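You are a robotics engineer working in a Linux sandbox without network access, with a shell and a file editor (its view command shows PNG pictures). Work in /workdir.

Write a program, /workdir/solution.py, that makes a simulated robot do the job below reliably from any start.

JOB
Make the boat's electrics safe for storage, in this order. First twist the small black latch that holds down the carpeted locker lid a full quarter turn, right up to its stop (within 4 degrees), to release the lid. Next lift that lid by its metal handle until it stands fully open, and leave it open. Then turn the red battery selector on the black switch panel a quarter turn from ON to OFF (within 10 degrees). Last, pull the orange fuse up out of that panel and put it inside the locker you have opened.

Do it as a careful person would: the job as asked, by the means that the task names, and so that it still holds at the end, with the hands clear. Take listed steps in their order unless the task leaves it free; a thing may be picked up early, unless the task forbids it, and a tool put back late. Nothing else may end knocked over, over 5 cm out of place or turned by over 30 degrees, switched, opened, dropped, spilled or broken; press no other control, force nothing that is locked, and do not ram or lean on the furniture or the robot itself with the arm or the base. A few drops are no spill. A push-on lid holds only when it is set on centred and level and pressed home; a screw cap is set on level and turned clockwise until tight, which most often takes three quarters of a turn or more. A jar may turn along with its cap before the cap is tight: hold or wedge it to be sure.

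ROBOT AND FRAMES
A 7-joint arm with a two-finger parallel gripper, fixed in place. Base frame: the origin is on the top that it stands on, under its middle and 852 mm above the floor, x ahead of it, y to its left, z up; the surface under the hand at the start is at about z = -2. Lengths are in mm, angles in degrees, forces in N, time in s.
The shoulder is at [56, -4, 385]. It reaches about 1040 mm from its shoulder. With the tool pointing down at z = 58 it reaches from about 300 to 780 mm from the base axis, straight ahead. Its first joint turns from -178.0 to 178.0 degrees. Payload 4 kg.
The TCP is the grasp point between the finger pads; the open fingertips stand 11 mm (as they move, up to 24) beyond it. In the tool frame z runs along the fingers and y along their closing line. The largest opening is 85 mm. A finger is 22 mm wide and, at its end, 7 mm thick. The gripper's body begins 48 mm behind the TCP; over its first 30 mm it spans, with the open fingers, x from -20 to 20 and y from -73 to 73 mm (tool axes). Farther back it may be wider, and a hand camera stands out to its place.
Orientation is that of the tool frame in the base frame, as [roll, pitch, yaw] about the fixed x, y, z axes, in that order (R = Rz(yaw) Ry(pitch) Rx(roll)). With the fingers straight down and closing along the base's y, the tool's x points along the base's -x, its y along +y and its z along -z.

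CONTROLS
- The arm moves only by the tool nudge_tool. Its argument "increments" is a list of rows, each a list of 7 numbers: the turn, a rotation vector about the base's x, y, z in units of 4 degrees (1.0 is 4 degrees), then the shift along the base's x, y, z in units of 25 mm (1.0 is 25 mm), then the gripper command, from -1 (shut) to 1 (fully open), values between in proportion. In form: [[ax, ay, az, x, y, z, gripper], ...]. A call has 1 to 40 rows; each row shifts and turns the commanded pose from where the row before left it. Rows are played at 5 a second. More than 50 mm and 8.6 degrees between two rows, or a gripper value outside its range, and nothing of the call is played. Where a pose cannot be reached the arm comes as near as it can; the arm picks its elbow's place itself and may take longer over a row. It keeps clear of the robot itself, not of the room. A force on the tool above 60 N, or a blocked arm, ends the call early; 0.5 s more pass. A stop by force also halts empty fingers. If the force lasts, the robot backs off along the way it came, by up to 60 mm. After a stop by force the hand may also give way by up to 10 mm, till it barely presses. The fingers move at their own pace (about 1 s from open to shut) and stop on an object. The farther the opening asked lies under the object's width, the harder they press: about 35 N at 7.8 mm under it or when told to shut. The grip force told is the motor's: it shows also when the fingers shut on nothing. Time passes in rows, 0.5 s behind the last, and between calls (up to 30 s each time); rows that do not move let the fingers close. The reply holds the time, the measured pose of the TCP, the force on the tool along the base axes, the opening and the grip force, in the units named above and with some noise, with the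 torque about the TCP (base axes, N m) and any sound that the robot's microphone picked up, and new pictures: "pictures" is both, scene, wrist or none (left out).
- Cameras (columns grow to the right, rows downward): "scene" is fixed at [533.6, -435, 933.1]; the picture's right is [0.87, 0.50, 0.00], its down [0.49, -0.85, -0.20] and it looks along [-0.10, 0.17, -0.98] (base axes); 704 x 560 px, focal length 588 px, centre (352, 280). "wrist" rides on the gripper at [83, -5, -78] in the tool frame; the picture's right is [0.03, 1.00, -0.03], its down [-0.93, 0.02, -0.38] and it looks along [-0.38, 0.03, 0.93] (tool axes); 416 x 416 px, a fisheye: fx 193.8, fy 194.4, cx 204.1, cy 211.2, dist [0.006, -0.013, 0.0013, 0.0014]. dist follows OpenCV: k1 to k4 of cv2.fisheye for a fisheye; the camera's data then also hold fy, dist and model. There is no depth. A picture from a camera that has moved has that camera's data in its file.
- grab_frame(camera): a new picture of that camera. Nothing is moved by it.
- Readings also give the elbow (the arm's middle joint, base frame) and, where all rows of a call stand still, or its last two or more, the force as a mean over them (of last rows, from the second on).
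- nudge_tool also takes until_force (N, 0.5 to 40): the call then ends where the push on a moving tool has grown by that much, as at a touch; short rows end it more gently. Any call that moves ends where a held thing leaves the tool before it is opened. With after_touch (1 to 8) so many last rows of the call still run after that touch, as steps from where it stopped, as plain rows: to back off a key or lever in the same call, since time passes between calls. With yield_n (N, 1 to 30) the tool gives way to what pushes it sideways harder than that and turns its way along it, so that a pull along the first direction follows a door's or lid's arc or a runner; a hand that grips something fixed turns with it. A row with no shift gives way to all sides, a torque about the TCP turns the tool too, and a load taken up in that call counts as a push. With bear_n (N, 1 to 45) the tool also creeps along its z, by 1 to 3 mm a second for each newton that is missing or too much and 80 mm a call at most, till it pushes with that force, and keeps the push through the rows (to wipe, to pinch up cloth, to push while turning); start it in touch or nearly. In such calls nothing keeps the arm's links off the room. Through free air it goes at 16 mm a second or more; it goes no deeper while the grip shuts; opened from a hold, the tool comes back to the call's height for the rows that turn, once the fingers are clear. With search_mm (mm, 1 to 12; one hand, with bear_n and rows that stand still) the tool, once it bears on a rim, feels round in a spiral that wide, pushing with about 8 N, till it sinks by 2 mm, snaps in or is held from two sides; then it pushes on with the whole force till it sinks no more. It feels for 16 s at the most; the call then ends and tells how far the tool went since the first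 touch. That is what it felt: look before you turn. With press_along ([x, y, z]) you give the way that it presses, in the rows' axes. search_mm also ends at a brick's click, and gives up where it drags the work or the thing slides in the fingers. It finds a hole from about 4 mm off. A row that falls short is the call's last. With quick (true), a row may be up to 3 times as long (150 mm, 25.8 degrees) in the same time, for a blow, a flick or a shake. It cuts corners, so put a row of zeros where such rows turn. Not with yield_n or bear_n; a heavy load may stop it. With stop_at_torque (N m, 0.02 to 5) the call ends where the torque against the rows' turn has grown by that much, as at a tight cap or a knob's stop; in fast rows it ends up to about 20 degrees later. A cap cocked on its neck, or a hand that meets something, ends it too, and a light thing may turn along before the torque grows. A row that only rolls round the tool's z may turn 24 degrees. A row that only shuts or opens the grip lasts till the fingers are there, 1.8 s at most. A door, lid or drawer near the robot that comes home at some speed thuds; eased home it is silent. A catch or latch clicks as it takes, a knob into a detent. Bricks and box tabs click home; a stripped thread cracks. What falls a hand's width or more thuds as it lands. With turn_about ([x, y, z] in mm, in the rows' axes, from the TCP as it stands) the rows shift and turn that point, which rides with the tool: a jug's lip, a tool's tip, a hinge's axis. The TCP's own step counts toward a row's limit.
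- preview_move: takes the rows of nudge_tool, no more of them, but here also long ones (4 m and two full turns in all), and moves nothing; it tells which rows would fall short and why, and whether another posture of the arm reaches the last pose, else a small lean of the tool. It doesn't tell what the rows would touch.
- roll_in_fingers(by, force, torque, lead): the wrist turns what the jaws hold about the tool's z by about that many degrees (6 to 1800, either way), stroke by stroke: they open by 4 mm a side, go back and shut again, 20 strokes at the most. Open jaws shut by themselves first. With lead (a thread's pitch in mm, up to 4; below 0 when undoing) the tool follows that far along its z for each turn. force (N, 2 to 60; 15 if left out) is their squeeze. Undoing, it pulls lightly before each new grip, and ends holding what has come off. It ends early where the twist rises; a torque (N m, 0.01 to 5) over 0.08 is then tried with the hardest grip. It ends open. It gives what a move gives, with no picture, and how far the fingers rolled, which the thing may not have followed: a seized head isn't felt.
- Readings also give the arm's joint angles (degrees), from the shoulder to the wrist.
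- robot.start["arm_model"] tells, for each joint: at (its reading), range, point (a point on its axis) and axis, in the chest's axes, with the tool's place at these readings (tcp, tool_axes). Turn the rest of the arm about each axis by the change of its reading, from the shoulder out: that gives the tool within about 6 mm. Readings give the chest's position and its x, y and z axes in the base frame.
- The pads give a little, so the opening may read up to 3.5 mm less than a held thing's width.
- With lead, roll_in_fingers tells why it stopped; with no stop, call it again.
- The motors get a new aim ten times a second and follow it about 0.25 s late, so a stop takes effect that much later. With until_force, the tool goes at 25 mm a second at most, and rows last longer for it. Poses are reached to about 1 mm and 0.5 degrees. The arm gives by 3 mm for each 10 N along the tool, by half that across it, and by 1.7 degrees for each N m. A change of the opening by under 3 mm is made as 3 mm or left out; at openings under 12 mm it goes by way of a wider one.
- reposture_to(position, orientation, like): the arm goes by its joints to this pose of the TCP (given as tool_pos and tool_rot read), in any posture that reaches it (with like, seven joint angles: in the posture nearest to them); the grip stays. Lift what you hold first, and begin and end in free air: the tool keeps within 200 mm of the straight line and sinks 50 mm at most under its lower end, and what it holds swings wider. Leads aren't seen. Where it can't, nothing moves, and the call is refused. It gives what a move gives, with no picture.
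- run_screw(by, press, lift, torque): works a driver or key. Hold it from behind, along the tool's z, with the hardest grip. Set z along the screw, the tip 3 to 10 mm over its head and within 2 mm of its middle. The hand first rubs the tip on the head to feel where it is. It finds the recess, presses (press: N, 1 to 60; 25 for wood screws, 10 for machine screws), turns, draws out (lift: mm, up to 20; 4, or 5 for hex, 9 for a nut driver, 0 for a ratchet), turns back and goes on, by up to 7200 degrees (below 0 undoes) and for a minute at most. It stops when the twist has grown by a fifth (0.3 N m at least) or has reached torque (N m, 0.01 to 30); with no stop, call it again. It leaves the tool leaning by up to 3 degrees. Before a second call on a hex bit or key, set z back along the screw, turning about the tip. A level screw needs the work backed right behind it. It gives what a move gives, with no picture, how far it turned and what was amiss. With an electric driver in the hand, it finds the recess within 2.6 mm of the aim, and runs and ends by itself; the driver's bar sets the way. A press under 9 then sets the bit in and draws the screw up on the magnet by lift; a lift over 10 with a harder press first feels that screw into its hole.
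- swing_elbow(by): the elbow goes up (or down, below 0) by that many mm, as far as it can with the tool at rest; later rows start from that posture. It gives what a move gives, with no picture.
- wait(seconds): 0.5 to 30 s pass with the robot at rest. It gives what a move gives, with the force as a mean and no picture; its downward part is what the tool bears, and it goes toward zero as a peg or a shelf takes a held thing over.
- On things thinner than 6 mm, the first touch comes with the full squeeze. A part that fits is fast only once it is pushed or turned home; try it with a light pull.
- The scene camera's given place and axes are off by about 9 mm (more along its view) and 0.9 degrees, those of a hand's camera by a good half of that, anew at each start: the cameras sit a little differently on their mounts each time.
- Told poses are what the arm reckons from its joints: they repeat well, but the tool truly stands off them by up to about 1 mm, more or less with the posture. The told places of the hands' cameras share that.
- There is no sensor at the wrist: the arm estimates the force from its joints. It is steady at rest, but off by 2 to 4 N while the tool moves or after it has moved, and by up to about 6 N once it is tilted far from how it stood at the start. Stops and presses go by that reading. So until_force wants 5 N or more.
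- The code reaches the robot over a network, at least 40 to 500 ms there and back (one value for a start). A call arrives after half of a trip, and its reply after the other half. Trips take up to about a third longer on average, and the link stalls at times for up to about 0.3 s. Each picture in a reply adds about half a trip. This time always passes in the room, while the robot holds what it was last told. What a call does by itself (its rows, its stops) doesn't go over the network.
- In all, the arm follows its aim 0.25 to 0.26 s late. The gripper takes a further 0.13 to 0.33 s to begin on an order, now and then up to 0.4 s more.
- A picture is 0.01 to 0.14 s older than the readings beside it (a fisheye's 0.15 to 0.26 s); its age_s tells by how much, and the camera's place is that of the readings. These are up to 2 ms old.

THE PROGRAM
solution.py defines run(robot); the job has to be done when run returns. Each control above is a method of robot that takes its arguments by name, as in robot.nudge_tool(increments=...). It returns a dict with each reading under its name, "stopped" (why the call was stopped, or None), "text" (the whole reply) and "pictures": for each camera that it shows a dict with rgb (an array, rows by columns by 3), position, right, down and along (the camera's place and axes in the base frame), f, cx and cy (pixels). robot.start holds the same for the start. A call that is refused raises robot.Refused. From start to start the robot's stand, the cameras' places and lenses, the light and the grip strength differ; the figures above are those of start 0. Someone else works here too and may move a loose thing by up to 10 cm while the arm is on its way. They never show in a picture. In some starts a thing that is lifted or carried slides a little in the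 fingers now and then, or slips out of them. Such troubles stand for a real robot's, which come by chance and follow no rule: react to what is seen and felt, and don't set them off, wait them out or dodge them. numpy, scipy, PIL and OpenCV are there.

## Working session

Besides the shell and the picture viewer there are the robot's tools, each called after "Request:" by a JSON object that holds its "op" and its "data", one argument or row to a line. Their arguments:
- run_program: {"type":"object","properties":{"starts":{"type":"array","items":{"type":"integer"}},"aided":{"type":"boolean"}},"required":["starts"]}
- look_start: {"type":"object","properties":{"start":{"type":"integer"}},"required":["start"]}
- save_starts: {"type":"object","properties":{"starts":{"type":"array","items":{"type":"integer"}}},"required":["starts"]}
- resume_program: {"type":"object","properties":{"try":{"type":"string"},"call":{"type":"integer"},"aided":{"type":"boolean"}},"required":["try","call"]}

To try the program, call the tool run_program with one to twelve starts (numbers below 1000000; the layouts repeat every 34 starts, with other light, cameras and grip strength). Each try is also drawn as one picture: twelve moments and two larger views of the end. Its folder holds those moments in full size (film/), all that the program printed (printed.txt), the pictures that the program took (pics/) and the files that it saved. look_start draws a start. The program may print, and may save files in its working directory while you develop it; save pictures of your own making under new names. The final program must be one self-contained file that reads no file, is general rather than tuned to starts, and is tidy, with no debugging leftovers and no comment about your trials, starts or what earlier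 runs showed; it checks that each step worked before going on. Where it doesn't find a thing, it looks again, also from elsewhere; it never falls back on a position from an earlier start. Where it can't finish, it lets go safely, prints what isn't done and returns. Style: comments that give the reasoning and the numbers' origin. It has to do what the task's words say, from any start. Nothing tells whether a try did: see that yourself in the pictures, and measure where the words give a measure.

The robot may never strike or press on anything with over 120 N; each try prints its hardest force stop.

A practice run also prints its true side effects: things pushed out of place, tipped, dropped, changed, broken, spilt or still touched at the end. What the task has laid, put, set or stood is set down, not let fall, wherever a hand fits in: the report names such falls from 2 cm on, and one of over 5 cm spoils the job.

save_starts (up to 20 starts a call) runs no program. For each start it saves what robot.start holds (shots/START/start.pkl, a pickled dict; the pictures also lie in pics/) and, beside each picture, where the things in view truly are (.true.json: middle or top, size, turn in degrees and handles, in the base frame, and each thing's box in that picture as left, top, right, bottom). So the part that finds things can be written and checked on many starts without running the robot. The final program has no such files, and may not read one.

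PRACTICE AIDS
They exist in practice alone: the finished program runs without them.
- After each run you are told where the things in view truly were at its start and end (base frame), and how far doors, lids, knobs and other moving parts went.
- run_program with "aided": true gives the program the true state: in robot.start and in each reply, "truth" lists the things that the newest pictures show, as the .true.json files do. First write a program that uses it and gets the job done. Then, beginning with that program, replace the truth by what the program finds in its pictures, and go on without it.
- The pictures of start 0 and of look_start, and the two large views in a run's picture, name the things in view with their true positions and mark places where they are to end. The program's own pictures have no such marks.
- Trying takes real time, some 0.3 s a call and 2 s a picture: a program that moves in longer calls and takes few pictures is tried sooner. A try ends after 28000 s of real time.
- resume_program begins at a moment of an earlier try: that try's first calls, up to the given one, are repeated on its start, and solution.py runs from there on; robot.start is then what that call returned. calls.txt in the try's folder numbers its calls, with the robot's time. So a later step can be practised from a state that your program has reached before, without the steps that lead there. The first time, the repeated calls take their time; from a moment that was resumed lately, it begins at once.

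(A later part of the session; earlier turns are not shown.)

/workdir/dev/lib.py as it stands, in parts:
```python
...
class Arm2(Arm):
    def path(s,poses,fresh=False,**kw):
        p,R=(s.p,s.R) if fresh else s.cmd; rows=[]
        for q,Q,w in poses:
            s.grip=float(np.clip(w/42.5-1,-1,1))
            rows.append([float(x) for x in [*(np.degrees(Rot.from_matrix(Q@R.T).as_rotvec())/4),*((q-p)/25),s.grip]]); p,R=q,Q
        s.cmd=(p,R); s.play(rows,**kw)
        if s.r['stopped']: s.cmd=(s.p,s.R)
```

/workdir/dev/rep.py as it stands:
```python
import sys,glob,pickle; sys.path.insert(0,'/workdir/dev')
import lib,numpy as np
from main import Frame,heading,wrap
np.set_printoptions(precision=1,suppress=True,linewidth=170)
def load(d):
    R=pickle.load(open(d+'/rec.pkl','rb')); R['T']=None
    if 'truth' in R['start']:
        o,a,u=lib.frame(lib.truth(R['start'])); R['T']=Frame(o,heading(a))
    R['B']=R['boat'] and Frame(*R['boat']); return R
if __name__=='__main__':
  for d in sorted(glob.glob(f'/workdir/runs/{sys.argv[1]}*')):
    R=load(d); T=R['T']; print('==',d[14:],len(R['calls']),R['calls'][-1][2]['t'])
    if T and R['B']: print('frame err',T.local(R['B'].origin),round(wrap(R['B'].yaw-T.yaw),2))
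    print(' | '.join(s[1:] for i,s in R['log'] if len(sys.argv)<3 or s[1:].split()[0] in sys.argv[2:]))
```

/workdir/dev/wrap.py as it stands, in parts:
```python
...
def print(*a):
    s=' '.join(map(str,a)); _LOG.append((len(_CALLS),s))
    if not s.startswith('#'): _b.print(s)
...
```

Request:
{"op": "resume_program", "data": {
  "try": "014_start1",
  "call": 79,
  "aided": true
}}

```text
start 1: the program ran to its end; ended at 396 s after 146 calls; force stops 0; side effects: orange fuse was let fall 4 cm into its place; picture: runs/019_start1/film.png
truly, at the start (base frame, mm): locker latch middle [554.0, 180.0, 6.0], turned to 0.0 degrees (shut 0.0, open 90.0); deck locker lid middle [659.0, 269.0, -12.0], turned to -0.0 degrees (shut 0.0, open 100.0); battery switch middle [454.0, 338.0, 17.0], turned to 90.0 degrees (shut 0.0, open 90.0); orange fuse middle [297.0, 345.0, 21.0], turned -175.0 degrees; stern lamp switch middle [336.0, 354.0, 24.0], turned to -0.0 degrees (shut 0.0, open 36.0); locker lamp switch middle [381.0, 357.0, 24.0], turned to -0.0 degrees (shut 0.0, open 36.0); rivet setter lever middle [78.0, 243.0, 162.0], turned to -0.0 degrees (shut 0.0, open 45.0); mandrel tray middle [71.0, 307.0, 19.0], turned -175.0 degrees
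truly, at the end (base frame, mm): locker latch middle [545.0, 188.0, 6.0], turned to 90.0 degrees (shut 0.0, open 90.0); deck locker lid middle [782.0, 279.0, 105.0], turned to 100.0 degrees (shut 0.0, open 100.0); battery switch middle [454.0, 338.0, 17.0], turned to -0.0 degrees (shut 0.0, open 90.0); orange fuse middle [325.0, 437.0, 5.0], turned 93.0 degrees; lidded deck locker top [661.0, 269.0, -173.0], turned -175.0 degrees; port hinge leaf middle [193.0, -286.0, -21.0], turned to -0.0 degrees (shut 0.0, open 170.0)
truly, parts that move: locker latch turns from 0 (shut) to 90 (open) degrees: 0 at the start, 0 to 90 on the way, 90 at the end; deck locker lid turns from 0 (shut) to 100 (open) degrees: -0 at the start, -0 to 100 on the way, 100 at the end; battery switch turns from 0 (shut) to 90 (open) degrees: 90 at the start, -0 to 90 on the way, -0 at the end; stern lamp switch turns from 0 (shut) to 36 (open) degrees: -0 at the start, -0 to -0 on the way, 0 at the end; locker lamp switch turns from 0 (shut) to 36 (open) degrees: -0 at the start, -0 to -0 on the way, -0 at the end; rivet setter lever turns from 0 (shut) to 45 (open) degrees: -0 at the start, -0 to -0 on the way, -0 at the end; port hinge leaf turns from 0 (shut) to 170 (open) degrees: -0 at the start, -0 to -0 on the way, -0 at the end
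0 ([107, 464, 27], 0) [107 464  30] -72 0.0 True 16.0 16
1 ([63, 462, 21], 90) [ 60 461  20] 0 0.0 True 15.7 23
2 ([-8, 441, 5], 90) [ -4 442   3] 0 0.0 True 16.0 24
3 ([-52, 331, 5], 90) [-54 330   4] 0 0.0 True 15.7 24
Traceback (most recent call last):
  File "solution.py", line 993, in run
    try: _run(_Rec(robot))
         ~~~~^^^^^^^^^^^^^
  File "solution.py", line 962, in run
    c,al=j.find_fuse(near); g=plan_grasp(B,c,al,failed); t=tr()
         ~~~~~~~~~~~^^^^^^
  File "solution.py", line 848, in find_fuse
    raise Trouble('the fuse is nowhere to be seen')
<run_path>.Trouble: the fuse is nowhere to be seen
```

```bash
cd /workdir; cat > dev/joints.py <<'E'
import sys; sys.path.insert(0,'dev')
from rep import *; from main import *
for d in sorted(glob.glob(f'runs/{sys.argv[1]}*')):
    R=load(d); C=R['calls']; J=np.array([r['joint angles']+[r['elbow'][2]] for _,_,r in C]).round().astype(int)
    F=[np.linalg.norm(r['contact_force']) for _,_,r in C]
    print(d[5:],'j4',J[:,3].min(),J[:,3].max(),'j5',J[:,4].min(),J[:,4].max(),'j6',J[:,5].min(),J[:,5].argmin(),'j7',J[:,6].min(),J[:,6].argmin(),J[:,6].max(),'el',J[:,7].min(),'F',round(max(F)),np.argmax(F),[(i,l[50:110]) for i,(_,_,r) in enumerate(C) for l in r['text'].split('\n') if 'reach' in l][:2])
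E
python dev/joints.py "01[34]"
```

```text
013_start1 j4 12 130 j5 -46 20 j6 -57 48 j7 -91 12 86 el 492 F 4 50 []
013_start12 j4 7 133 j5 -43 33 j6 -60 48 j7 -93 9 79 el 398 F 6 89 []
013_start2 j4 8 133 j5 -42 29 j6 -52 48 j7 -84 9 90 el 373 F 5 34 []
013_start20 j4 9 131 j5 -42 34 j6 -57 48 j7 -94 9 79 el 384 F 6 50 []
013_start3 j4 6 145 j5 -53 105 j6 -65 48 j7 -176 144 96 el 483 F 6 72 []
013_start7 j4 13 127 j5 -31 46 j6 -56 48 j7 -102 9 68 el 483 F 57 91 []
014_start1 j4 17 132 j5 -47 21 j6 -57 48 j7 -91 12 86 el 384 F 5 36 []
014_start3 j4 7 141 j5 -52 19 j6 -65 48 j7 -80 12 95 el 421 F 4 50 []
014_start7 j4 13 129 j5 -31 48 j6 -55 48 j7 -103 12 68 el 378 F 6 55 []
```

```bash
cd /workdir; wc -l dev/main.py; sed -n 1,330p dev/main.py
```

```text
949 dev/main.py
"""Make the boat's electrics safe: latch, locker lid, battery selector, fuse.

The work is planned in the boat's frame: its origin is the middle of the lid's
hinge, x runs along the hinge, y from the hinge over the lid to the switch
panel, and z is up. That frame is found anew from the pictures and by touch.
Units are mm, degrees and N.
"""
from itertools import product

import cv2
import numpy as np
from scipy.optimize import least_squares
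from scipy.spatial.transform import Rotation

X, Y, Z = np.eye(3)


def vec(*values):
    return np.array(values, float)


def rectangle(x0, x1, y0, y1, z, bright=0):
    """The four sides of a level rectangle, as marks for match()."""
    corners = [(x0, y0, z), (x1, y0, z), (x1, y1, z), (x0, y1, z)]
    return [(corners[i - 1], corners[i], bright) for i in range(4)]


# The robot, from its description and its arm model.
OPEN = 85                     # largest opening of the jaws
CAMERA_OUT = 83               # the wrist camera sits this far along the tool's x
SHOULDER = vec(60, 0, 385)
WRIST_BACK = 309.5            # from the TCP back to the centre of the wrist
WRIST_RANGE = 250, 727        # shoulder to wrist, elbow nearly folded to nearly straight
FOOT_RADIUS = 120             # of the robot's own foot

# How the boat's fittings are built, measured in rectified wrist pictures.
# These places only say where to look: each part is then measured where it is.
LATCH_NEAR = vec(-80, 231, 0)
SELECTOR_NEAR = vec(85, 309, 0)
FUSE_NEAR = vec(105, 465, 0)
HANDLE_NEAR = vec(40, 179, 32)
LOCKER_NEAR = vec(0, 110, -18)
LID_TOP, LID_UNDERSIDE, PLATE_TOP, LOCKER_FLOOR = 2.5, -16.5, -4, -168
KNOB_MIDDLE = 26              # half height of the selector and the seated fuse
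LID_STOP = 100                # the lid's angle when it stands fully open
BAR_RADIUS = 4                # of the handle
FUSE_WIDTH = 16               # an orange cap 18 mm long, on a pin of 6 mm
CRUISE = 85                   # TCP height that clears the tallest knob by 2 cm
CARRY = 65                    # TCP height at which the fuse clears the panel by 2 cm

# Marks by which a part is known, in its own frame: (from, to, bright). A mark
# is an edge where bright is 0, else a bright line of about that half width.
LID_MARKS = [((-135, 0, LID_TOP), (135, 0, LID_TOP), 3),
             ((-135, 216, LID_TOP), (-95, 216, LID_TOP), 0),
             ((-65, 216, LID_TOP), (135, 216, LID_TOP), 0),
             ((-147, 15, LID_TOP), (-147, 205, LID_TOP), 0),
             ((147, 15, LID_TOP), (147, 205, LID_TOP), 0)]
HANDLE_MARKS = [((-41, 0, 0), (41, 0, 0), 5)]
LATCH_MARKS = rectangle(-6.3, 6.3, -39.5, 9, 8) + rectangle(-3, 3, -15, 10.5, 26)
SELECTOR_MARKS = rectangle(-5.3, 5.3, -21, 21, 39) + [((0, 7, 39), (0, 19, 39), 3)]
FUSE_MARKS = rectangle(-9, 9, -8, 8, 0) + [((10, 0, 0), (15, 0, 0), 4)]      # lying
LOCKER_MARKS = rectangle(-140, 140, -100, 100, 0, 4)

RED, ORANGE = (-25, 22), (22, 62)     # hue ranges after white balance


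class Trouble(Exception):
    """A step cannot be finished."""


# ---------------------------------------------------------------- geometry

def turn(axis, degrees):
    return Rotation.from_rotvec(axis * np.radians(degrees)).as_matrix()


def heading(v):
    return np.degrees(np.arctan2(v[1], v[0]))


def wrap(degrees):
    return (degrees + 180) % 360 - 180


def down(yaw):
    """Tool axes with the fingers straight down and the tool's x at this yaw."""
    return turn(Z, yaw) @ np.diag([1.0, -1, -1])


def tool_axes(reply):
    return Rotation.from_euler('xyz', reply['tool_rot'], degrees=True).as_matrix()


def tip_reach(opening):
    """How far the tips stand beyond the TCP: the fingers swing on 57.5 mm
    links, which gives the 11 mm (open) to 24 mm (shut) of the description."""
    return np.sqrt(57.5 ** 2 - (opening / 2 - 5.5) ** 2) - 33


def in_reach(position, axes, *_):
    stretch = np.linalg.norm(position - axes[:, 2] * WRIST_BACK - SHOULDER)
    return WRIST_RANGE[0] <= stretch <= WRIST_RANGE[1]


class Frame:
    """A level frame, given by its origin and yaw in the base frame."""

    def __init__(self, origin, yaw):
        self.origin, self.yaw, self.axes = origin, yaw, turn(Z, yaw)

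    def at(self, x, y, z):
        return self.origin + np.stack(np.broadcast_arrays(x, y, z), -1) @ self.axes.T

    def local(self, point):
        return (point - self.origin) @ self.axes

    def child(self, place, yaw=0):
        return Frame(self.at(*place), self.yaw + yaw)


# ------------------------------------------------------------------ vision

class View:
    """One picture with its camera. `mount` corrects the camera's told pose by
    a turn (degrees) and a shift (mm), both in the tool's axes."""

    def __init__(self, reply, camera, mount=(0,) * 6):
        self.lens, self.tool = reply['pictures'][camera], tool_axes(reply)
        self.fisheye = self.lens.get('model') == 'fisheye'
        self.centre = vec(self.lens['cx'], self.lens['cy'])
        self.focal = vec(self.lens['f'], self.lens.get('fy', self.lens['f']))
        self.remount(mount)
        rgb = cv2.GaussianBlur(np.float32(self.lens['rgb']), (0, 0), 0.6)
        grey = rgb.mean(2)
        self.grid = np.stack(np.indices(grey.shape)[::-1], -1)
        self.clear = np.ones(grey.shape, bool)
        if camera == 'wrist':
            # Leave out the lens's dark rim (over 56 degrees off its axis) and
            # the fingers, whose tips lie at a slope of 0.65 from the camera.
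            rays = self.rays(self.grid)
            in_tool = rays @ self.tool
            self.clear = ((rays @ self.axes[:, 2] > np.cos(np.radians(56)))
                          & (-in_tool[..., 0] < 0.6 * in_tool[..., 2]))
        # Differences of log brightness don't depend on the light. Red is left
        # out, so that the selector's white mark stands out.
        self.shade = np.where(self.clear, np.log(rgb[..., 1:].mean(2) + 10), np.float32('nan'))
        # The boat is mostly grey, so its median tint is the camera's cast.
        exposed = self.clear & (grey > 10) & (grey < 240)
        rgb /= np.median(rgb[exposed] / grey[exposed, None], 0)
        hue, saturation, value = cv2.split(cv2.cvtColor(rgb / 255, cv2.COLOR_RGB2HSV))
        self.hue = wrap(hue)
        self.vivid = (saturation > 0.25) & (saturation * value > 0.09)

    def remount(self, mount):
        told = np.column_stack([self.lens[key] for key in ('right', 'down', 'along')])
        self.axes = Rotation.from_rotvec(self.tool @ np.radians(mount[:3])).as_matrix() @ told
        self.eye = self.lens['position'] + self.tool @ mount[3:]

    def distortion(self, angle):
        return 1 + np.polyval([*self.lens['dist'][::-1], 0], np.minimum(angle, 1.3) ** 2)

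    def pixels(self, points):
        p = (points - self.eye) @ self.axes
        scale = 1 / p[..., 2]
        if self.fisheye:
            radius = np.hypot(p[..., 0], p[..., 1]) + 1e-9
            angle = np.arctan2(radius, p[..., 2])
            scale = angle * self.distortion(angle) / radius
        return self.centre + self.focal * p[..., :2] * scale[..., None]

    def rays(self, pixels):
        xy = (pixels - self.centre) / self.focal
        depth = np.ones_like(xy[..., :1])
        if self.fisheye:
            angle = radius = np.linalg.norm(xy, axis=-1, keepdims=True) + 1e-9
            for _ in range(5):
                angle = radius / self.distortion(angle)
            depth = radius / np.tan(angle)
        rays = np.concatenate([xy, depth], -1) @ self.axes.T
        return rays / np.linalg.norm(rays, axis=-1, keepdims=True)

    def ground(self, pixels, height):
        """Where the pixels' rays meet the level plane at this height."""
        rays = self.rays(pixels)
        return self.eye + rays * (height - self.eye[2]) / np.minimum(rays[..., 2:], -1e-3)

    def sample(self, points):
        """Log brightness at a grid of points; NaN where they aren't in view."""
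        return cv2.remap(self.shade, np.float32(self.pixels(points)), None,
                         cv2.INTER_LINEAR, borderValue=np.nan)

    def blobs(self, hues):
        """The pixels of each patch of a colour that lies wholly in view. The
        convex hull fills in glare and markings."""
        mask = np.uint8(self.vivid & (self.hue > hues[0]) & (self.hue < hues[1]))
        mask = cv2.morphologyEx(mask, cv2.MORPH_CLOSE, np.ones((3, 3), np.uint8))
        found = []
        for contour in cv2.findContours(mask, cv2.RETR_LIST, cv2.CHAIN_APPROX_SIMPLE)[0]:
            if cv2.contourArea(contour, oriented=True) < -15:     # neither hole nor speck
                inside = cv2.fillConvexPoly(mask * 0, cv2.convexHull(contour), 1) > 0
                if self.clear[inside].all():
                    found.append(self.grid[inside])
        return found


class Patch:
    """A blob laid on a level plane, as the ellipse with the same moments."""

    def __init__(self, view, blob, height):
        points = view.ground(blob, height)
        self.centre = points.mean(0)
        self.width, self.length = 4 * np.sqrt(np.abs(np.linalg.eigvalsh(np.cov(points[:, :2].T))))

    # Blur and slanted views make the 42 mm disc and the 16 x 18 mm cap look larger.
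    def fits_selector(self):
        return self.width > 32 and self.length < 65

    def fits_fuse(self):
        return 11 < self.width < 27 and self.length < 38


def find_panel(view, level):
    """The boat's frame, roughly, from a red disc and an orange spot at the
    right distance from each other; None if there is no such pair."""
    reds, oranges = ([Patch(view, blob, level + KNOB_MIDDLE) for blob in view.blobs(hues)]
                     for hues in (RED, ORANGE))
    span = FUSE_NEAR - SELECTOR_NEAR
    best, boat = 0.12, None       # a tenth is what a poor height guess can cost
    for red in filter(Patch.fits_selector, reds):
        for orange in filter(Patch.fits_fuse, oranges):
            seen = orange.centre - red.centre
            error = abs(np.linalg.norm(seen) / np.linalg.norm(span) - 1)
            if error < best:
                middle = Frame(red.centre + seen / 2, heading(seen) - heading(span))
                best, boat = error, middle.child(-SELECTOR_NEAR - span / 2 - Z * KNOB_MIDDLE)
    return boat


def carpet_matches(first, second, plane, slack):
    """Pixel pairs that show the same bit of carpet in two views. `plane` is a
    1 mm grid on the lid; 32 mm squares of it are sought within `slack` mm."""
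    one, two = (cv2.GaussianBlur(m, (5, 5), 1) - cv2.GaussianBlur(m, (15, 15), 4)
                for m in (first.sample(plane), second.sample(plane)))
    pairs = []
    for r in range(30, plane.shape[0] - 62, 16):
        for c in range(30, plane.shape[1] - 62, 16):
            square = np.s_[r:r + 32, c:c + 32]
            if np.isnan(one[square] + two[square]).any():
                continue
            around = np.nan_to_num(two[r - slack:r + 32 + slack, c - slack:c + 32 + slack])
            likeness = cv2.matchTemplate(around, one[square], cv2.TM_CCOEFF_NORMED)
            likeness = cv2.resize(likeness, None, fx=5, fy=5, interpolation=cv2.INTER_CUBIC)
            _, peak, _, where = cv2.minMaxLoc(likeness)
            if peak > 0.5:
                dx, dy = (vec(*where) - 2) / 5 - slack
                point = plane[r + 16, c + 16]
                shift = dx * (plane[0, 1] - plane[0, 0]) + dy * (plane[1, 0] - plane[0, 0])
                pairs.append((first.pixels(point), second.pixels(point + shift)))
    return np.reshape(pairs, (-1, 2, 2))


def calibrate(views, boat):
    """The wrist camera's told pose is some 5 mm and 0.5 degrees off, too much
    for a 6 mm fin. The error turns with the hand, so views of the flat carpet
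    at different yaws agree only with the right mount and carpet height.
    Returns both, or None if the views cannot be made to agree."""
    guess = np.r_[np.zeros(5), boat.origin[2] + LID_TOP]
    x, y = np.meshgrid(np.arange(-165, 166), np.arange(-15, 240))

    def gaps(values):
        for view in views:
            view.remount([*values[:5], 0])
        return np.vstack([a.ground(p[:, 0], values[5]) - b.ground(p[:, 1], values[5])
                          for a, b, p in matches])[:, :2]

    def residuals(values):
        return np.r_[gaps(values).ravel() / 0.5, values[:3] / 0.5, values[3:5] / 5]

    for slack, loss in ((30, 'soft_l1'), (4, 'cauchy')):
        plane = boat.at(x, y, guess[5] - boat.origin[2])
        matches = [(a, b, carpet_matches(a, b, plane, slack))
                   for i, a in enumerate(views) for b in views[:i]]
        guess = least_squares(residuals, guess, loss=loss).x
        agreeing = np.linalg.norm(gaps(guess), axis=1) < 1
    print('#cal', guess.round(1), agreeing.sum(), len(agreeing))
    if agreeing.sum() < max(20, len(agreeing) / 2):
        return None
    return np.r_[guess[:5], 0], guess[5]


def match(views, marks, origins, yaw):
    """How well a part's marks show at each of the origins, from 0 to 1."""
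    axes, total, weights = turn(Z, yaw), 0, 0
    for start, end, bright in marks:
        along = axes @ (vec(*end) - start)
        length = np.linalg.norm(along)
        side = np.cross(Z, along) / length * (bright or 1.5)
        points = origins[:, None] + np.linspace(start, end, int(min(length / 2, 40))) @ axes.T
        for view in views:
            middle = view.sample(points)
            steps = np.nan_to_num([middle - view.sample(points + way) for way in (side, -side)])
            # Contrast saturates, so that one glint cannot outvote an outline. An
            # edge may show as a step either way or, where it is bevelled, as a line.
            if bright:
                shows = np.tanh(steps.min(0) / 0.3).mean(1)
            else:
                shows = np.abs(np.tanh(steps / 0.15).mean(2)).mean(0)
            # Noise along a mark averages out with the root of its length.
            total = total + np.sqrt(length) * shows
            weights += np.sqrt(length)
    return total / weights


def locate(views, marks, near, window, yaws):
    """The frame within `window` mm of `near`, and turned from it by one of the
    evenly spaced `yaws`, where the marks show best, and its match()."""
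    yaw_step = yaws[1] - yaws[0] if len(yaws) > 1 else 0
    for step in (1, 0.25):
        grid = np.arange(-window, window + step / 2, step)
        origins = near.at(*np.meshgrid(grid, grid), 0).reshape(-1, 3)
        scores = np.array([match(views, marks, origins, near.yaw + yaw) for yaw in yaws])
        i, j = np.unravel_index(scores.argmax(), scores.shape)
        near = Frame(origins[j], near.yaw + yaws[i])
        window, yaws = min(window, 1), np.unique(np.linspace(-yaw_step, yaw_step, 9))
    return near, scores.max()


def triangulate_fuse(first, second):
    """Places where two views agree on an orange thing of the fuse's size."""
    for one in first.blobs(ORANGE):
```

```bash
cd /workdir; sed -n 330,660p dev/main.py
```

```text
    for one in first.blobs(ORANGE):
        for two in second.blobs(ORANGE):
            a, b = first.rays(one.mean(0)), second.rays(two.mean(0))
            s, t = np.linalg.lstsq(np.column_stack([a, -b]), second.eye - first.eye, rcond=None)[0]
            p, q = first.eye + s * a, second.eye + t * b
            if (s > 0 and np.linalg.norm(p - q) < 5 and Patch(first, one, p[2]).fits_fuse()
                    and Patch(second, two, p[2]).fits_fuse()):
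                yield q


# --------------------------------------------------------------------- arm

class Arm:
    """Moves by absolute poses: (position, axes, opening) in the base frame."""

    def __init__(self, robot):
        self.robot, self.reply, self.opening = robot, robot.start, OPEN
        self.aim = self.position, self.axes

    @property
    def position(self):
        return vec(*self.reply['tool_pos'])

    @property
    def axes(self):
        return tool_axes(self.reply)

    @property
    def width(self):
        return self.reply['gripper_width']

    def follow(self, poses, **options):
        """Play one row for each pose. False if the arm stopped on the way."""
        rows = []
        for position, axes, self.opening in poses:
            spin = np.degrees(Rotation.from_matrix(axes @ self.aim[1].T).as_rotvec())
            shift = position - self.aim[0]
            rows.append(np.r_[spin / 4, shift / 25, 2 * self.opening / OPEN - 1].tolist())
            self.aim = position, axes
        for i in range(0, len(rows), 40):
            self.reply = self.robot.nudge_tool(increments=rows[i:i + 40], **options)
            if self.reply['stopped']:
                self.aim = self.position, self.axes
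                return False
        return True

    def move(self, position, axes=None, step=30, **options):
        """Go straight. Starting from the measured pose takes out the arm's lag."""
        start, turned = self.aim = self.position, self.axes
        spin = Rotation.from_matrix((turned if axes is None else axes) @ turned.T).as_rotvec()
        n = 1 + int(max(np.linalg.norm(position - start) / step,
                        np.degrees(np.linalg.norm(spin)) / 7))
        return self.follow([(start + (position - start) * k,
                             Rotation.from_rotvec(spin * k).as_matrix() @ turned, self.opening)
                            for k in np.arange(1, n + 1) / n], **options)

    def rise(self, height):
        return self.position[2] > height - 2 or self.move(vec(*self.position[:2], height))

    def swing(self, position, yaw):
        """Go up, round the shoulder and down, with the fingers pointing down.
        False if the tool does not arrive."""
        if not self.rise(position[2]):
            return False
        self.aim = self.position, self.axes
        here, there = self.position - SHOULDER, position - SHOULDER
        start = vec(np.hypot(*here[:2]), heading(here), heading(self.axes[:, 0]))
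        out, sweep = np.hypot(*there[:2]) - start[0], heading(there) - start[1]
        # The last joint makes up the rest of the turn, the way that ends in its range.
        joint = self.reply['joint angles'][6]
        spin = sweep + wrap(joint + yaw - start[2] - sweep) - joint
        n = 1 + int(max(np.hypot(out, np.radians(sweep) * (start[0] + max(out, 0))) / 35,
                        abs(spin) / 7))
        poses = [(SHOULDER + turn(Z, bearing) @ vec(radius, 0, here[2]), down(facing), self.opening)
                 for radius, bearing, facing
                 in np.linspace(start, start + (out, sweep, spin), n + 1)[1:]]
        return (self.follow(poses) and self.move(position, down(yaw))
                and np.linalg.norm(self.position - position) < 5
                and abs(wrap(heading(self.axes[:, 0]) - yaw)) < 3)

    def travel(self, position, yaw):
        """swing(), and if that falls short without a stop, as at a joint's limit,
        once more from an elbow-up posture. That is taken 300 mm up, clear of the
        raised lid even if the tool sags by the 50 mm that it may."""
        if self.swing(position, yaw):
            return True
        if self.reply['stopped'] or not self.rise(300):
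            return False
        self.reply = self.robot.reposture_to(
            position=[*position[:2].tolist(), 300], orientation=[180, 0, float(wrap(yaw))],
            like=[float(heading(position - SHOULDER)), 30, 0, 100, 0, 50, 0])
        return self.swing(position, yaw)

    def feel_down(self, lowest):
        """Sink until something is touched. The force reading drifts by nearly
        the 5 N asked, so a touch counts only when it comes twice at one height."""
        last = np.inf
        for _ in range(6):
            if self.move(vec(*self.position[:2], lowest), step=2, until_force=5):
                return False
            if abs(last - self.position[2]) < 1.5:
                return True
            last = self.position[2]
        return False

    def jaws(self, opening):
        self.follow([(*self.aim, opening)])

    def picture(self, cameras):
        """A still row first: a picture is up to 0.26 s older than its pose."""
        self.follow([(*self.aim, self.opening)], pictures=cameras)
        return self.reply


# --------------------------------------------------------- the lid's path

# A hand that pinches the handle turns with the lid and is out of reach before
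# the lid balances. So one finger is hooked under the bar instead. While the
# lid is heavy the finger is rolled to bear on its stiff edge; as the lid gets
# light it rolls onto its back, and the other finger passes over the lid's
# edge. The rows keep that finger and the knuckles clear of lid and handle legs.
#             lid lean skew roll depth opening gap
HOOK = np.array([[0, 44, 24, 70, 11, 85, 1.5],
                 [5, 44, 24, 70, 11, 85, -1],
                 [20, 45, 24, 69, 11, 85, -1],
                 [45, 46, 24, 68, 11, 85, -1],
                 [60, 59, 24, 62, 9, 85, 0],
                 [64, 64, 19, 48, 10.5, 82, 0],
                 [67, 69, 14, 35, 12, 78, 0],
                 [70, 75, 7, 17, 17, 69, 0],
                 [73, 81, 0, 0, 22, 60, 0],
                 [79, 91, 0, 0, 18, 38, 0],
                 [86, 91, 0, 0, 11, 38, 0],
                 [91, 91, 0, 0, 11, 38, 0],
                 [LID_STOP, LID_STOP, 0, 0, 11, 38, 0]])
STEEPEST_HOOK = 106           # leaning further, the finger binds between bar and lid


def hook_pose(boat, bar, lid, lean, skew, roll, depth, opening, gap):
    """The pose with the +y finger under the handle, the lid being at angle
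    `lid`. The tool leans from the lid's normal about the hinge, is skewed
    sideways and rolled; its tip is `depth` past the bar and `gap` under it."""
    leaning = turn(X, -lean)
    axes = leaning @ turn(Y, -skew) @ down(0) @ turn(Z, roll)
    to_bar = leaning @ -Y
    back = vec(0, opening / 2 + 7, tip_reach(opening) - depth)
    # Corners of the finger's section: the 22 x 7 mm pad and its narrower backing.
    corners = vec((11, 0, 0), (-11, 0, 0), (7.5, 6, 0), (-7.5, 6, 0))
    stand_off = BAR_RADIUS + gap + (corners @ axes.T @ to_bar).max()
    lifted = boat.axes @ turn(X, lid)
    return boat.origin + lifted @ (bar - to_bar * stand_off - axes @ back), lifted @ axes, opening


def hook_keys(boat, bar):
    """HOOK in steps of at most 2.5 degrees of lid and 4 of roll. The tool leans
    further where that brings it in reach; the list ends where that won't do."""
    keys = [HOOK[0]]
    for start, end in zip(HOOK, HOOK[1:]):
        n = int(np.ceil(max(4, (end[0] - start[0]) / (2.5 if end[0] <= 60 else 1))))
        for key in np.linspace(start, end, n + 1)[1:]:
            while not in_reach(*hook_pose(boat, bar, *key)):
                key[1] += 0.1
                if key[1] > STEEPEST_HOOK:
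                    return keys
            keys.append(key)
    return keys


def press_pose(boat, lid, lean, x, y, z):
    """The pose with the -y fingertip at (x, y, z) of the lid, leaning at least
    by `lean` and as much more as the reach asks."""
    opening = HOOK[-1, 5]
    tip = boat.at(*turn(X, lid) @ vec(x, y, z))
    for more in np.arange(0, 45, 0.1):
        axes = boat.axes @ turn(X, lid - lean - more) @ down(0)
        position = tip - axes @ vec(0, -opening / 2, tip_reach(opening))
        if in_reach(position, axes):
            break
    return position, axes, opening


# ------------------------------------------------------ room for the hand

FUSE_OPENING = 36             # also clears the pin, 15 mm from the cap's middle
# The hand at that opening, as faces across the tool's z: (x from, x to, half
# span in y, z) of its tips, knuckles, body, camera, wrist and forearm.
HAND = [(-11, 11, 31, 23), (-20, 20, 50, -15), (-20, 20, 68, -45),
        (50, 112, 28, -64), (-46, 46, 46, -78), (-46, 112, 46, -130), (-55, 55, 55, -200)]
# The boat: (x from, x to, y from, y to, top); later entries lie over earlier ones.
RELIEF = [(-999, 999, -999, 999, -18),            # deck
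          (-132, 132, 18, 202, LOCKER_FLOOR),
          (-999, 999, 246, 999, PLATE_TOP),
          (177, 999, -999, 999, 6),               # side deck
          (15, 155, 270, 489, 12),                # switch panel
          (64, 106, 288, 330, 39),                # selector
          (96, 120, 372, 435, 38),                # lamp switches
          (95, 115, 455, 475, 21),                # the fuse's socket
          (-91, -40, 224, 238, 26),               # turned latch
          (-150, 150, -60, 18, 220),              # raised lid
          (0, 170, 562, 999, 18),                 # rivet setter behind the panel: its base
          (40, 125, 605, 999, 230)]               # and its column


def relief(x, y):
    top = np.zeros(np.shape(x))
    for x0, x1, y0, y1, z in RELIEF:
        top = np.where((x0 < x) & (x < x1) & (y0 < y) & (y < y1), z, top)
    return top


class Grasp:
    """A pose of the hand, in the boat's frame, with its pads round `centre`."""

    def __init__(self, centre, support, yaw, pitch, slide):
        self.yaw, self.axes = yaw, down(yaw) @ turn(Y, pitch)
        across, _, fingers = self.axes.T
        # The lower corner of the 22 mm wide tips ends 2.5 mm over the support.
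        tips = support + 2.5 + 11 * abs(across[2])
        middle = centre + down(yaw)[:, 0] * slide
        self.place = middle + fingers * ((tips - centre[2]) / fingers[2] - tip_reach(FUSE_WIDTH))
        self.above = vec(*self.place[:2], CRUISE)
        # From here, upright, the hand tilts into place about its wrist.
        self.upright = self.above - fingers * (1, 1, 0) * WRIST_BACK

    def possible(self, boat, margin):
        """Whether the arm reaches it, with `margin` mm of room round the hand."""
        hand = np.vstack([np.stack(np.meshgrid(np.linspace(x0 - margin, x1 + margin, 12),
                                               np.linspace(-half - margin, half + margin, 12),
                                               z), -1) for x0, x1, half, z in HAND]).reshape(-1, 3)
        for place, axes in ((self.place, self.axes), (self.upright, down(self.yaw))):
            x, y, z = (place + hand @ axes.T).T
            if (not in_reach(boat.at(*place), boat.axes @ axes) or (z < relief(x, y)).any()
                    or np.linalg.norm(boat.at(x, y, z)[:, :2], axis=1).min() < FOOT_RADIUS):
                return False
        return True


def plan_grasp(boat, centre, along, failed):
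    """The best grasp of the fuse, whose axis, if it lies, is at yaw `along`; or
    None. Yaws like those that have `failed` come last."""
    if np.linalg.norm(centre - FUSE_NEAR - Z * KNOB_MIDDLE) < 8:
        along = -90               # seated and round: keep the fingers off the switches
    # The cap's middle is 8 mm (lying) to 15 mm (standing) over what it rests on,
    # give or take the pictures' error, which grows to 8 mm in the locker's depth.
    support = np.clip(relief(*centre[:2]), centre[2] - 23, centre[2])

    def cost(option):
        """By its side is best, by its ends next; then upright, centred and roomy."""
        off, pitch, slide, higher, margin = option
        askew = abs((off + 90) % 180 - 90)
        # Tips above its axis slide off its round side, but still hold its flat ends.
        hold = 115 - askew if higher > 5 else min(askew, 115 - askew)
        return (hold + abs(pitch) + 2 * abs(slide) + 5 * higher + 45 / margin
                + 60 * sum(abs(wrap(along + off - yaw)) < 25 for yaw in failed))

    options = product(range(0, 360, 15), (0, -15, 15, -30, 30), (0, -3, 3, -7, 7),
                      (0, 4, 8.5), (7, 3, 1))
    for off, pitch, slide, higher, margin in sorted(options, key=cost):
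        grasp = Grasp(centre, support + higher, along + off, pitch, slide)
        if grasp.possible(boat, margin):
            return grasp
    return None


# --------------------------------------------------------------------- job

class Job:
    def __init__(self, robot):
        self.arm = Arm(robot)
        self.mount = np.zeros(6)
        self.boat = self.bar = self.locker = None

    def hover(self, place, yaw):
        """Bring the TCP to a place and yaw of the boat's frame."""
        if not self.arm.travel(self.boat.at(*place), self.boat.yaw + yaw):
            raise Trouble(f"the arm did not get there ({self.arm.reply['stopped']})")

    def look(self, x, y, yaw, height=CRUISE):
        """A wrist view with the camera straight over (x, y) of the boat."""
        self.hover(vec(x, y, height) - turn(Z, yaw) @ X * CAMERA_OUT, yaw)
        return View(self.arm.picture('wrist'), 'wrist', self.mount)

    # Finding the boat

    def find_boat(self):
        """Spot the panel from afar and confirm it from close by. If it is
        hidden, swing the arm aside, which also gives the wrist a new view.
        The panel is about level with the robot's foot, at z = 0."""
        home = self.arm.position
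        for swing in (0, -25, 25, -50, 50):
            if swing:
                spot = turn(Z, swing) @ home
                self.arm.travel(spot, heading(spot))
                self.arm.picture('both')
            reply = self.arm.reply
            for camera in ('scene', 'wrist'):
                self.boat = find_panel(View(reply, camera), 0)
                if self.boat:
                    view = self.look(*(SELECTOR_NEAR + FUSE_NEAR)[:2] / 2, 0, 150)
                    self.boat = find_panel(view, 0)
                    if self.boat:
                        return view
        raise Trouble('the switch panel is nowhere to be seen')

    def survey(self):
        """Fix the camera's mount, the hinge, the handle and the boat's height."""
        panel = self.find_boat()
        for shift in (0, 20, -20):
            views = [self.look(x + shift, y, yaw, height + shift) for x, y, yaw, height
                     in ((60, 130, 0, 110), (-50, 130, 0, 110),
                         (-40, 150, -180, 110), (0, 90, -90, 140))]
            result = calibrate(views, self.boat)
            if result is None:
                continue
            self.mount, lid_top = result
            panel.remount(self.mount)
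            rough = find_panel(panel, lid_top - LID_TOP)
            if rough is None:
                continue
            boat, lid_seen = locate(views, LID_MARKS, rough, 12, np.arange(-2, 2.1, 0.5))
            handle, handle_seen = locate(views, HANDLE_MARKS, boat.child(HANDLE_NEAR), 15, [0])
            print('#lid', round(lid_seen, 2), round(handle_seen, 2), boat.local(handle.origin).round(1))
            if lid_seen > 0.1 and handle_seen > 0.15:
                self.boat, self.bar = boat, boat.local(handle.origin)
                return self.feel_height()
        raise Trouble('the locker lid and its handle were not recognised')

    def feel_height(self):
        """No turn of the hand shows how high its camera sits. A touch on the
        bare plate beside the latch does, and corrects boat and mount alike."""
        x, y, _ = LATCH_NEAR + Y * 55
```

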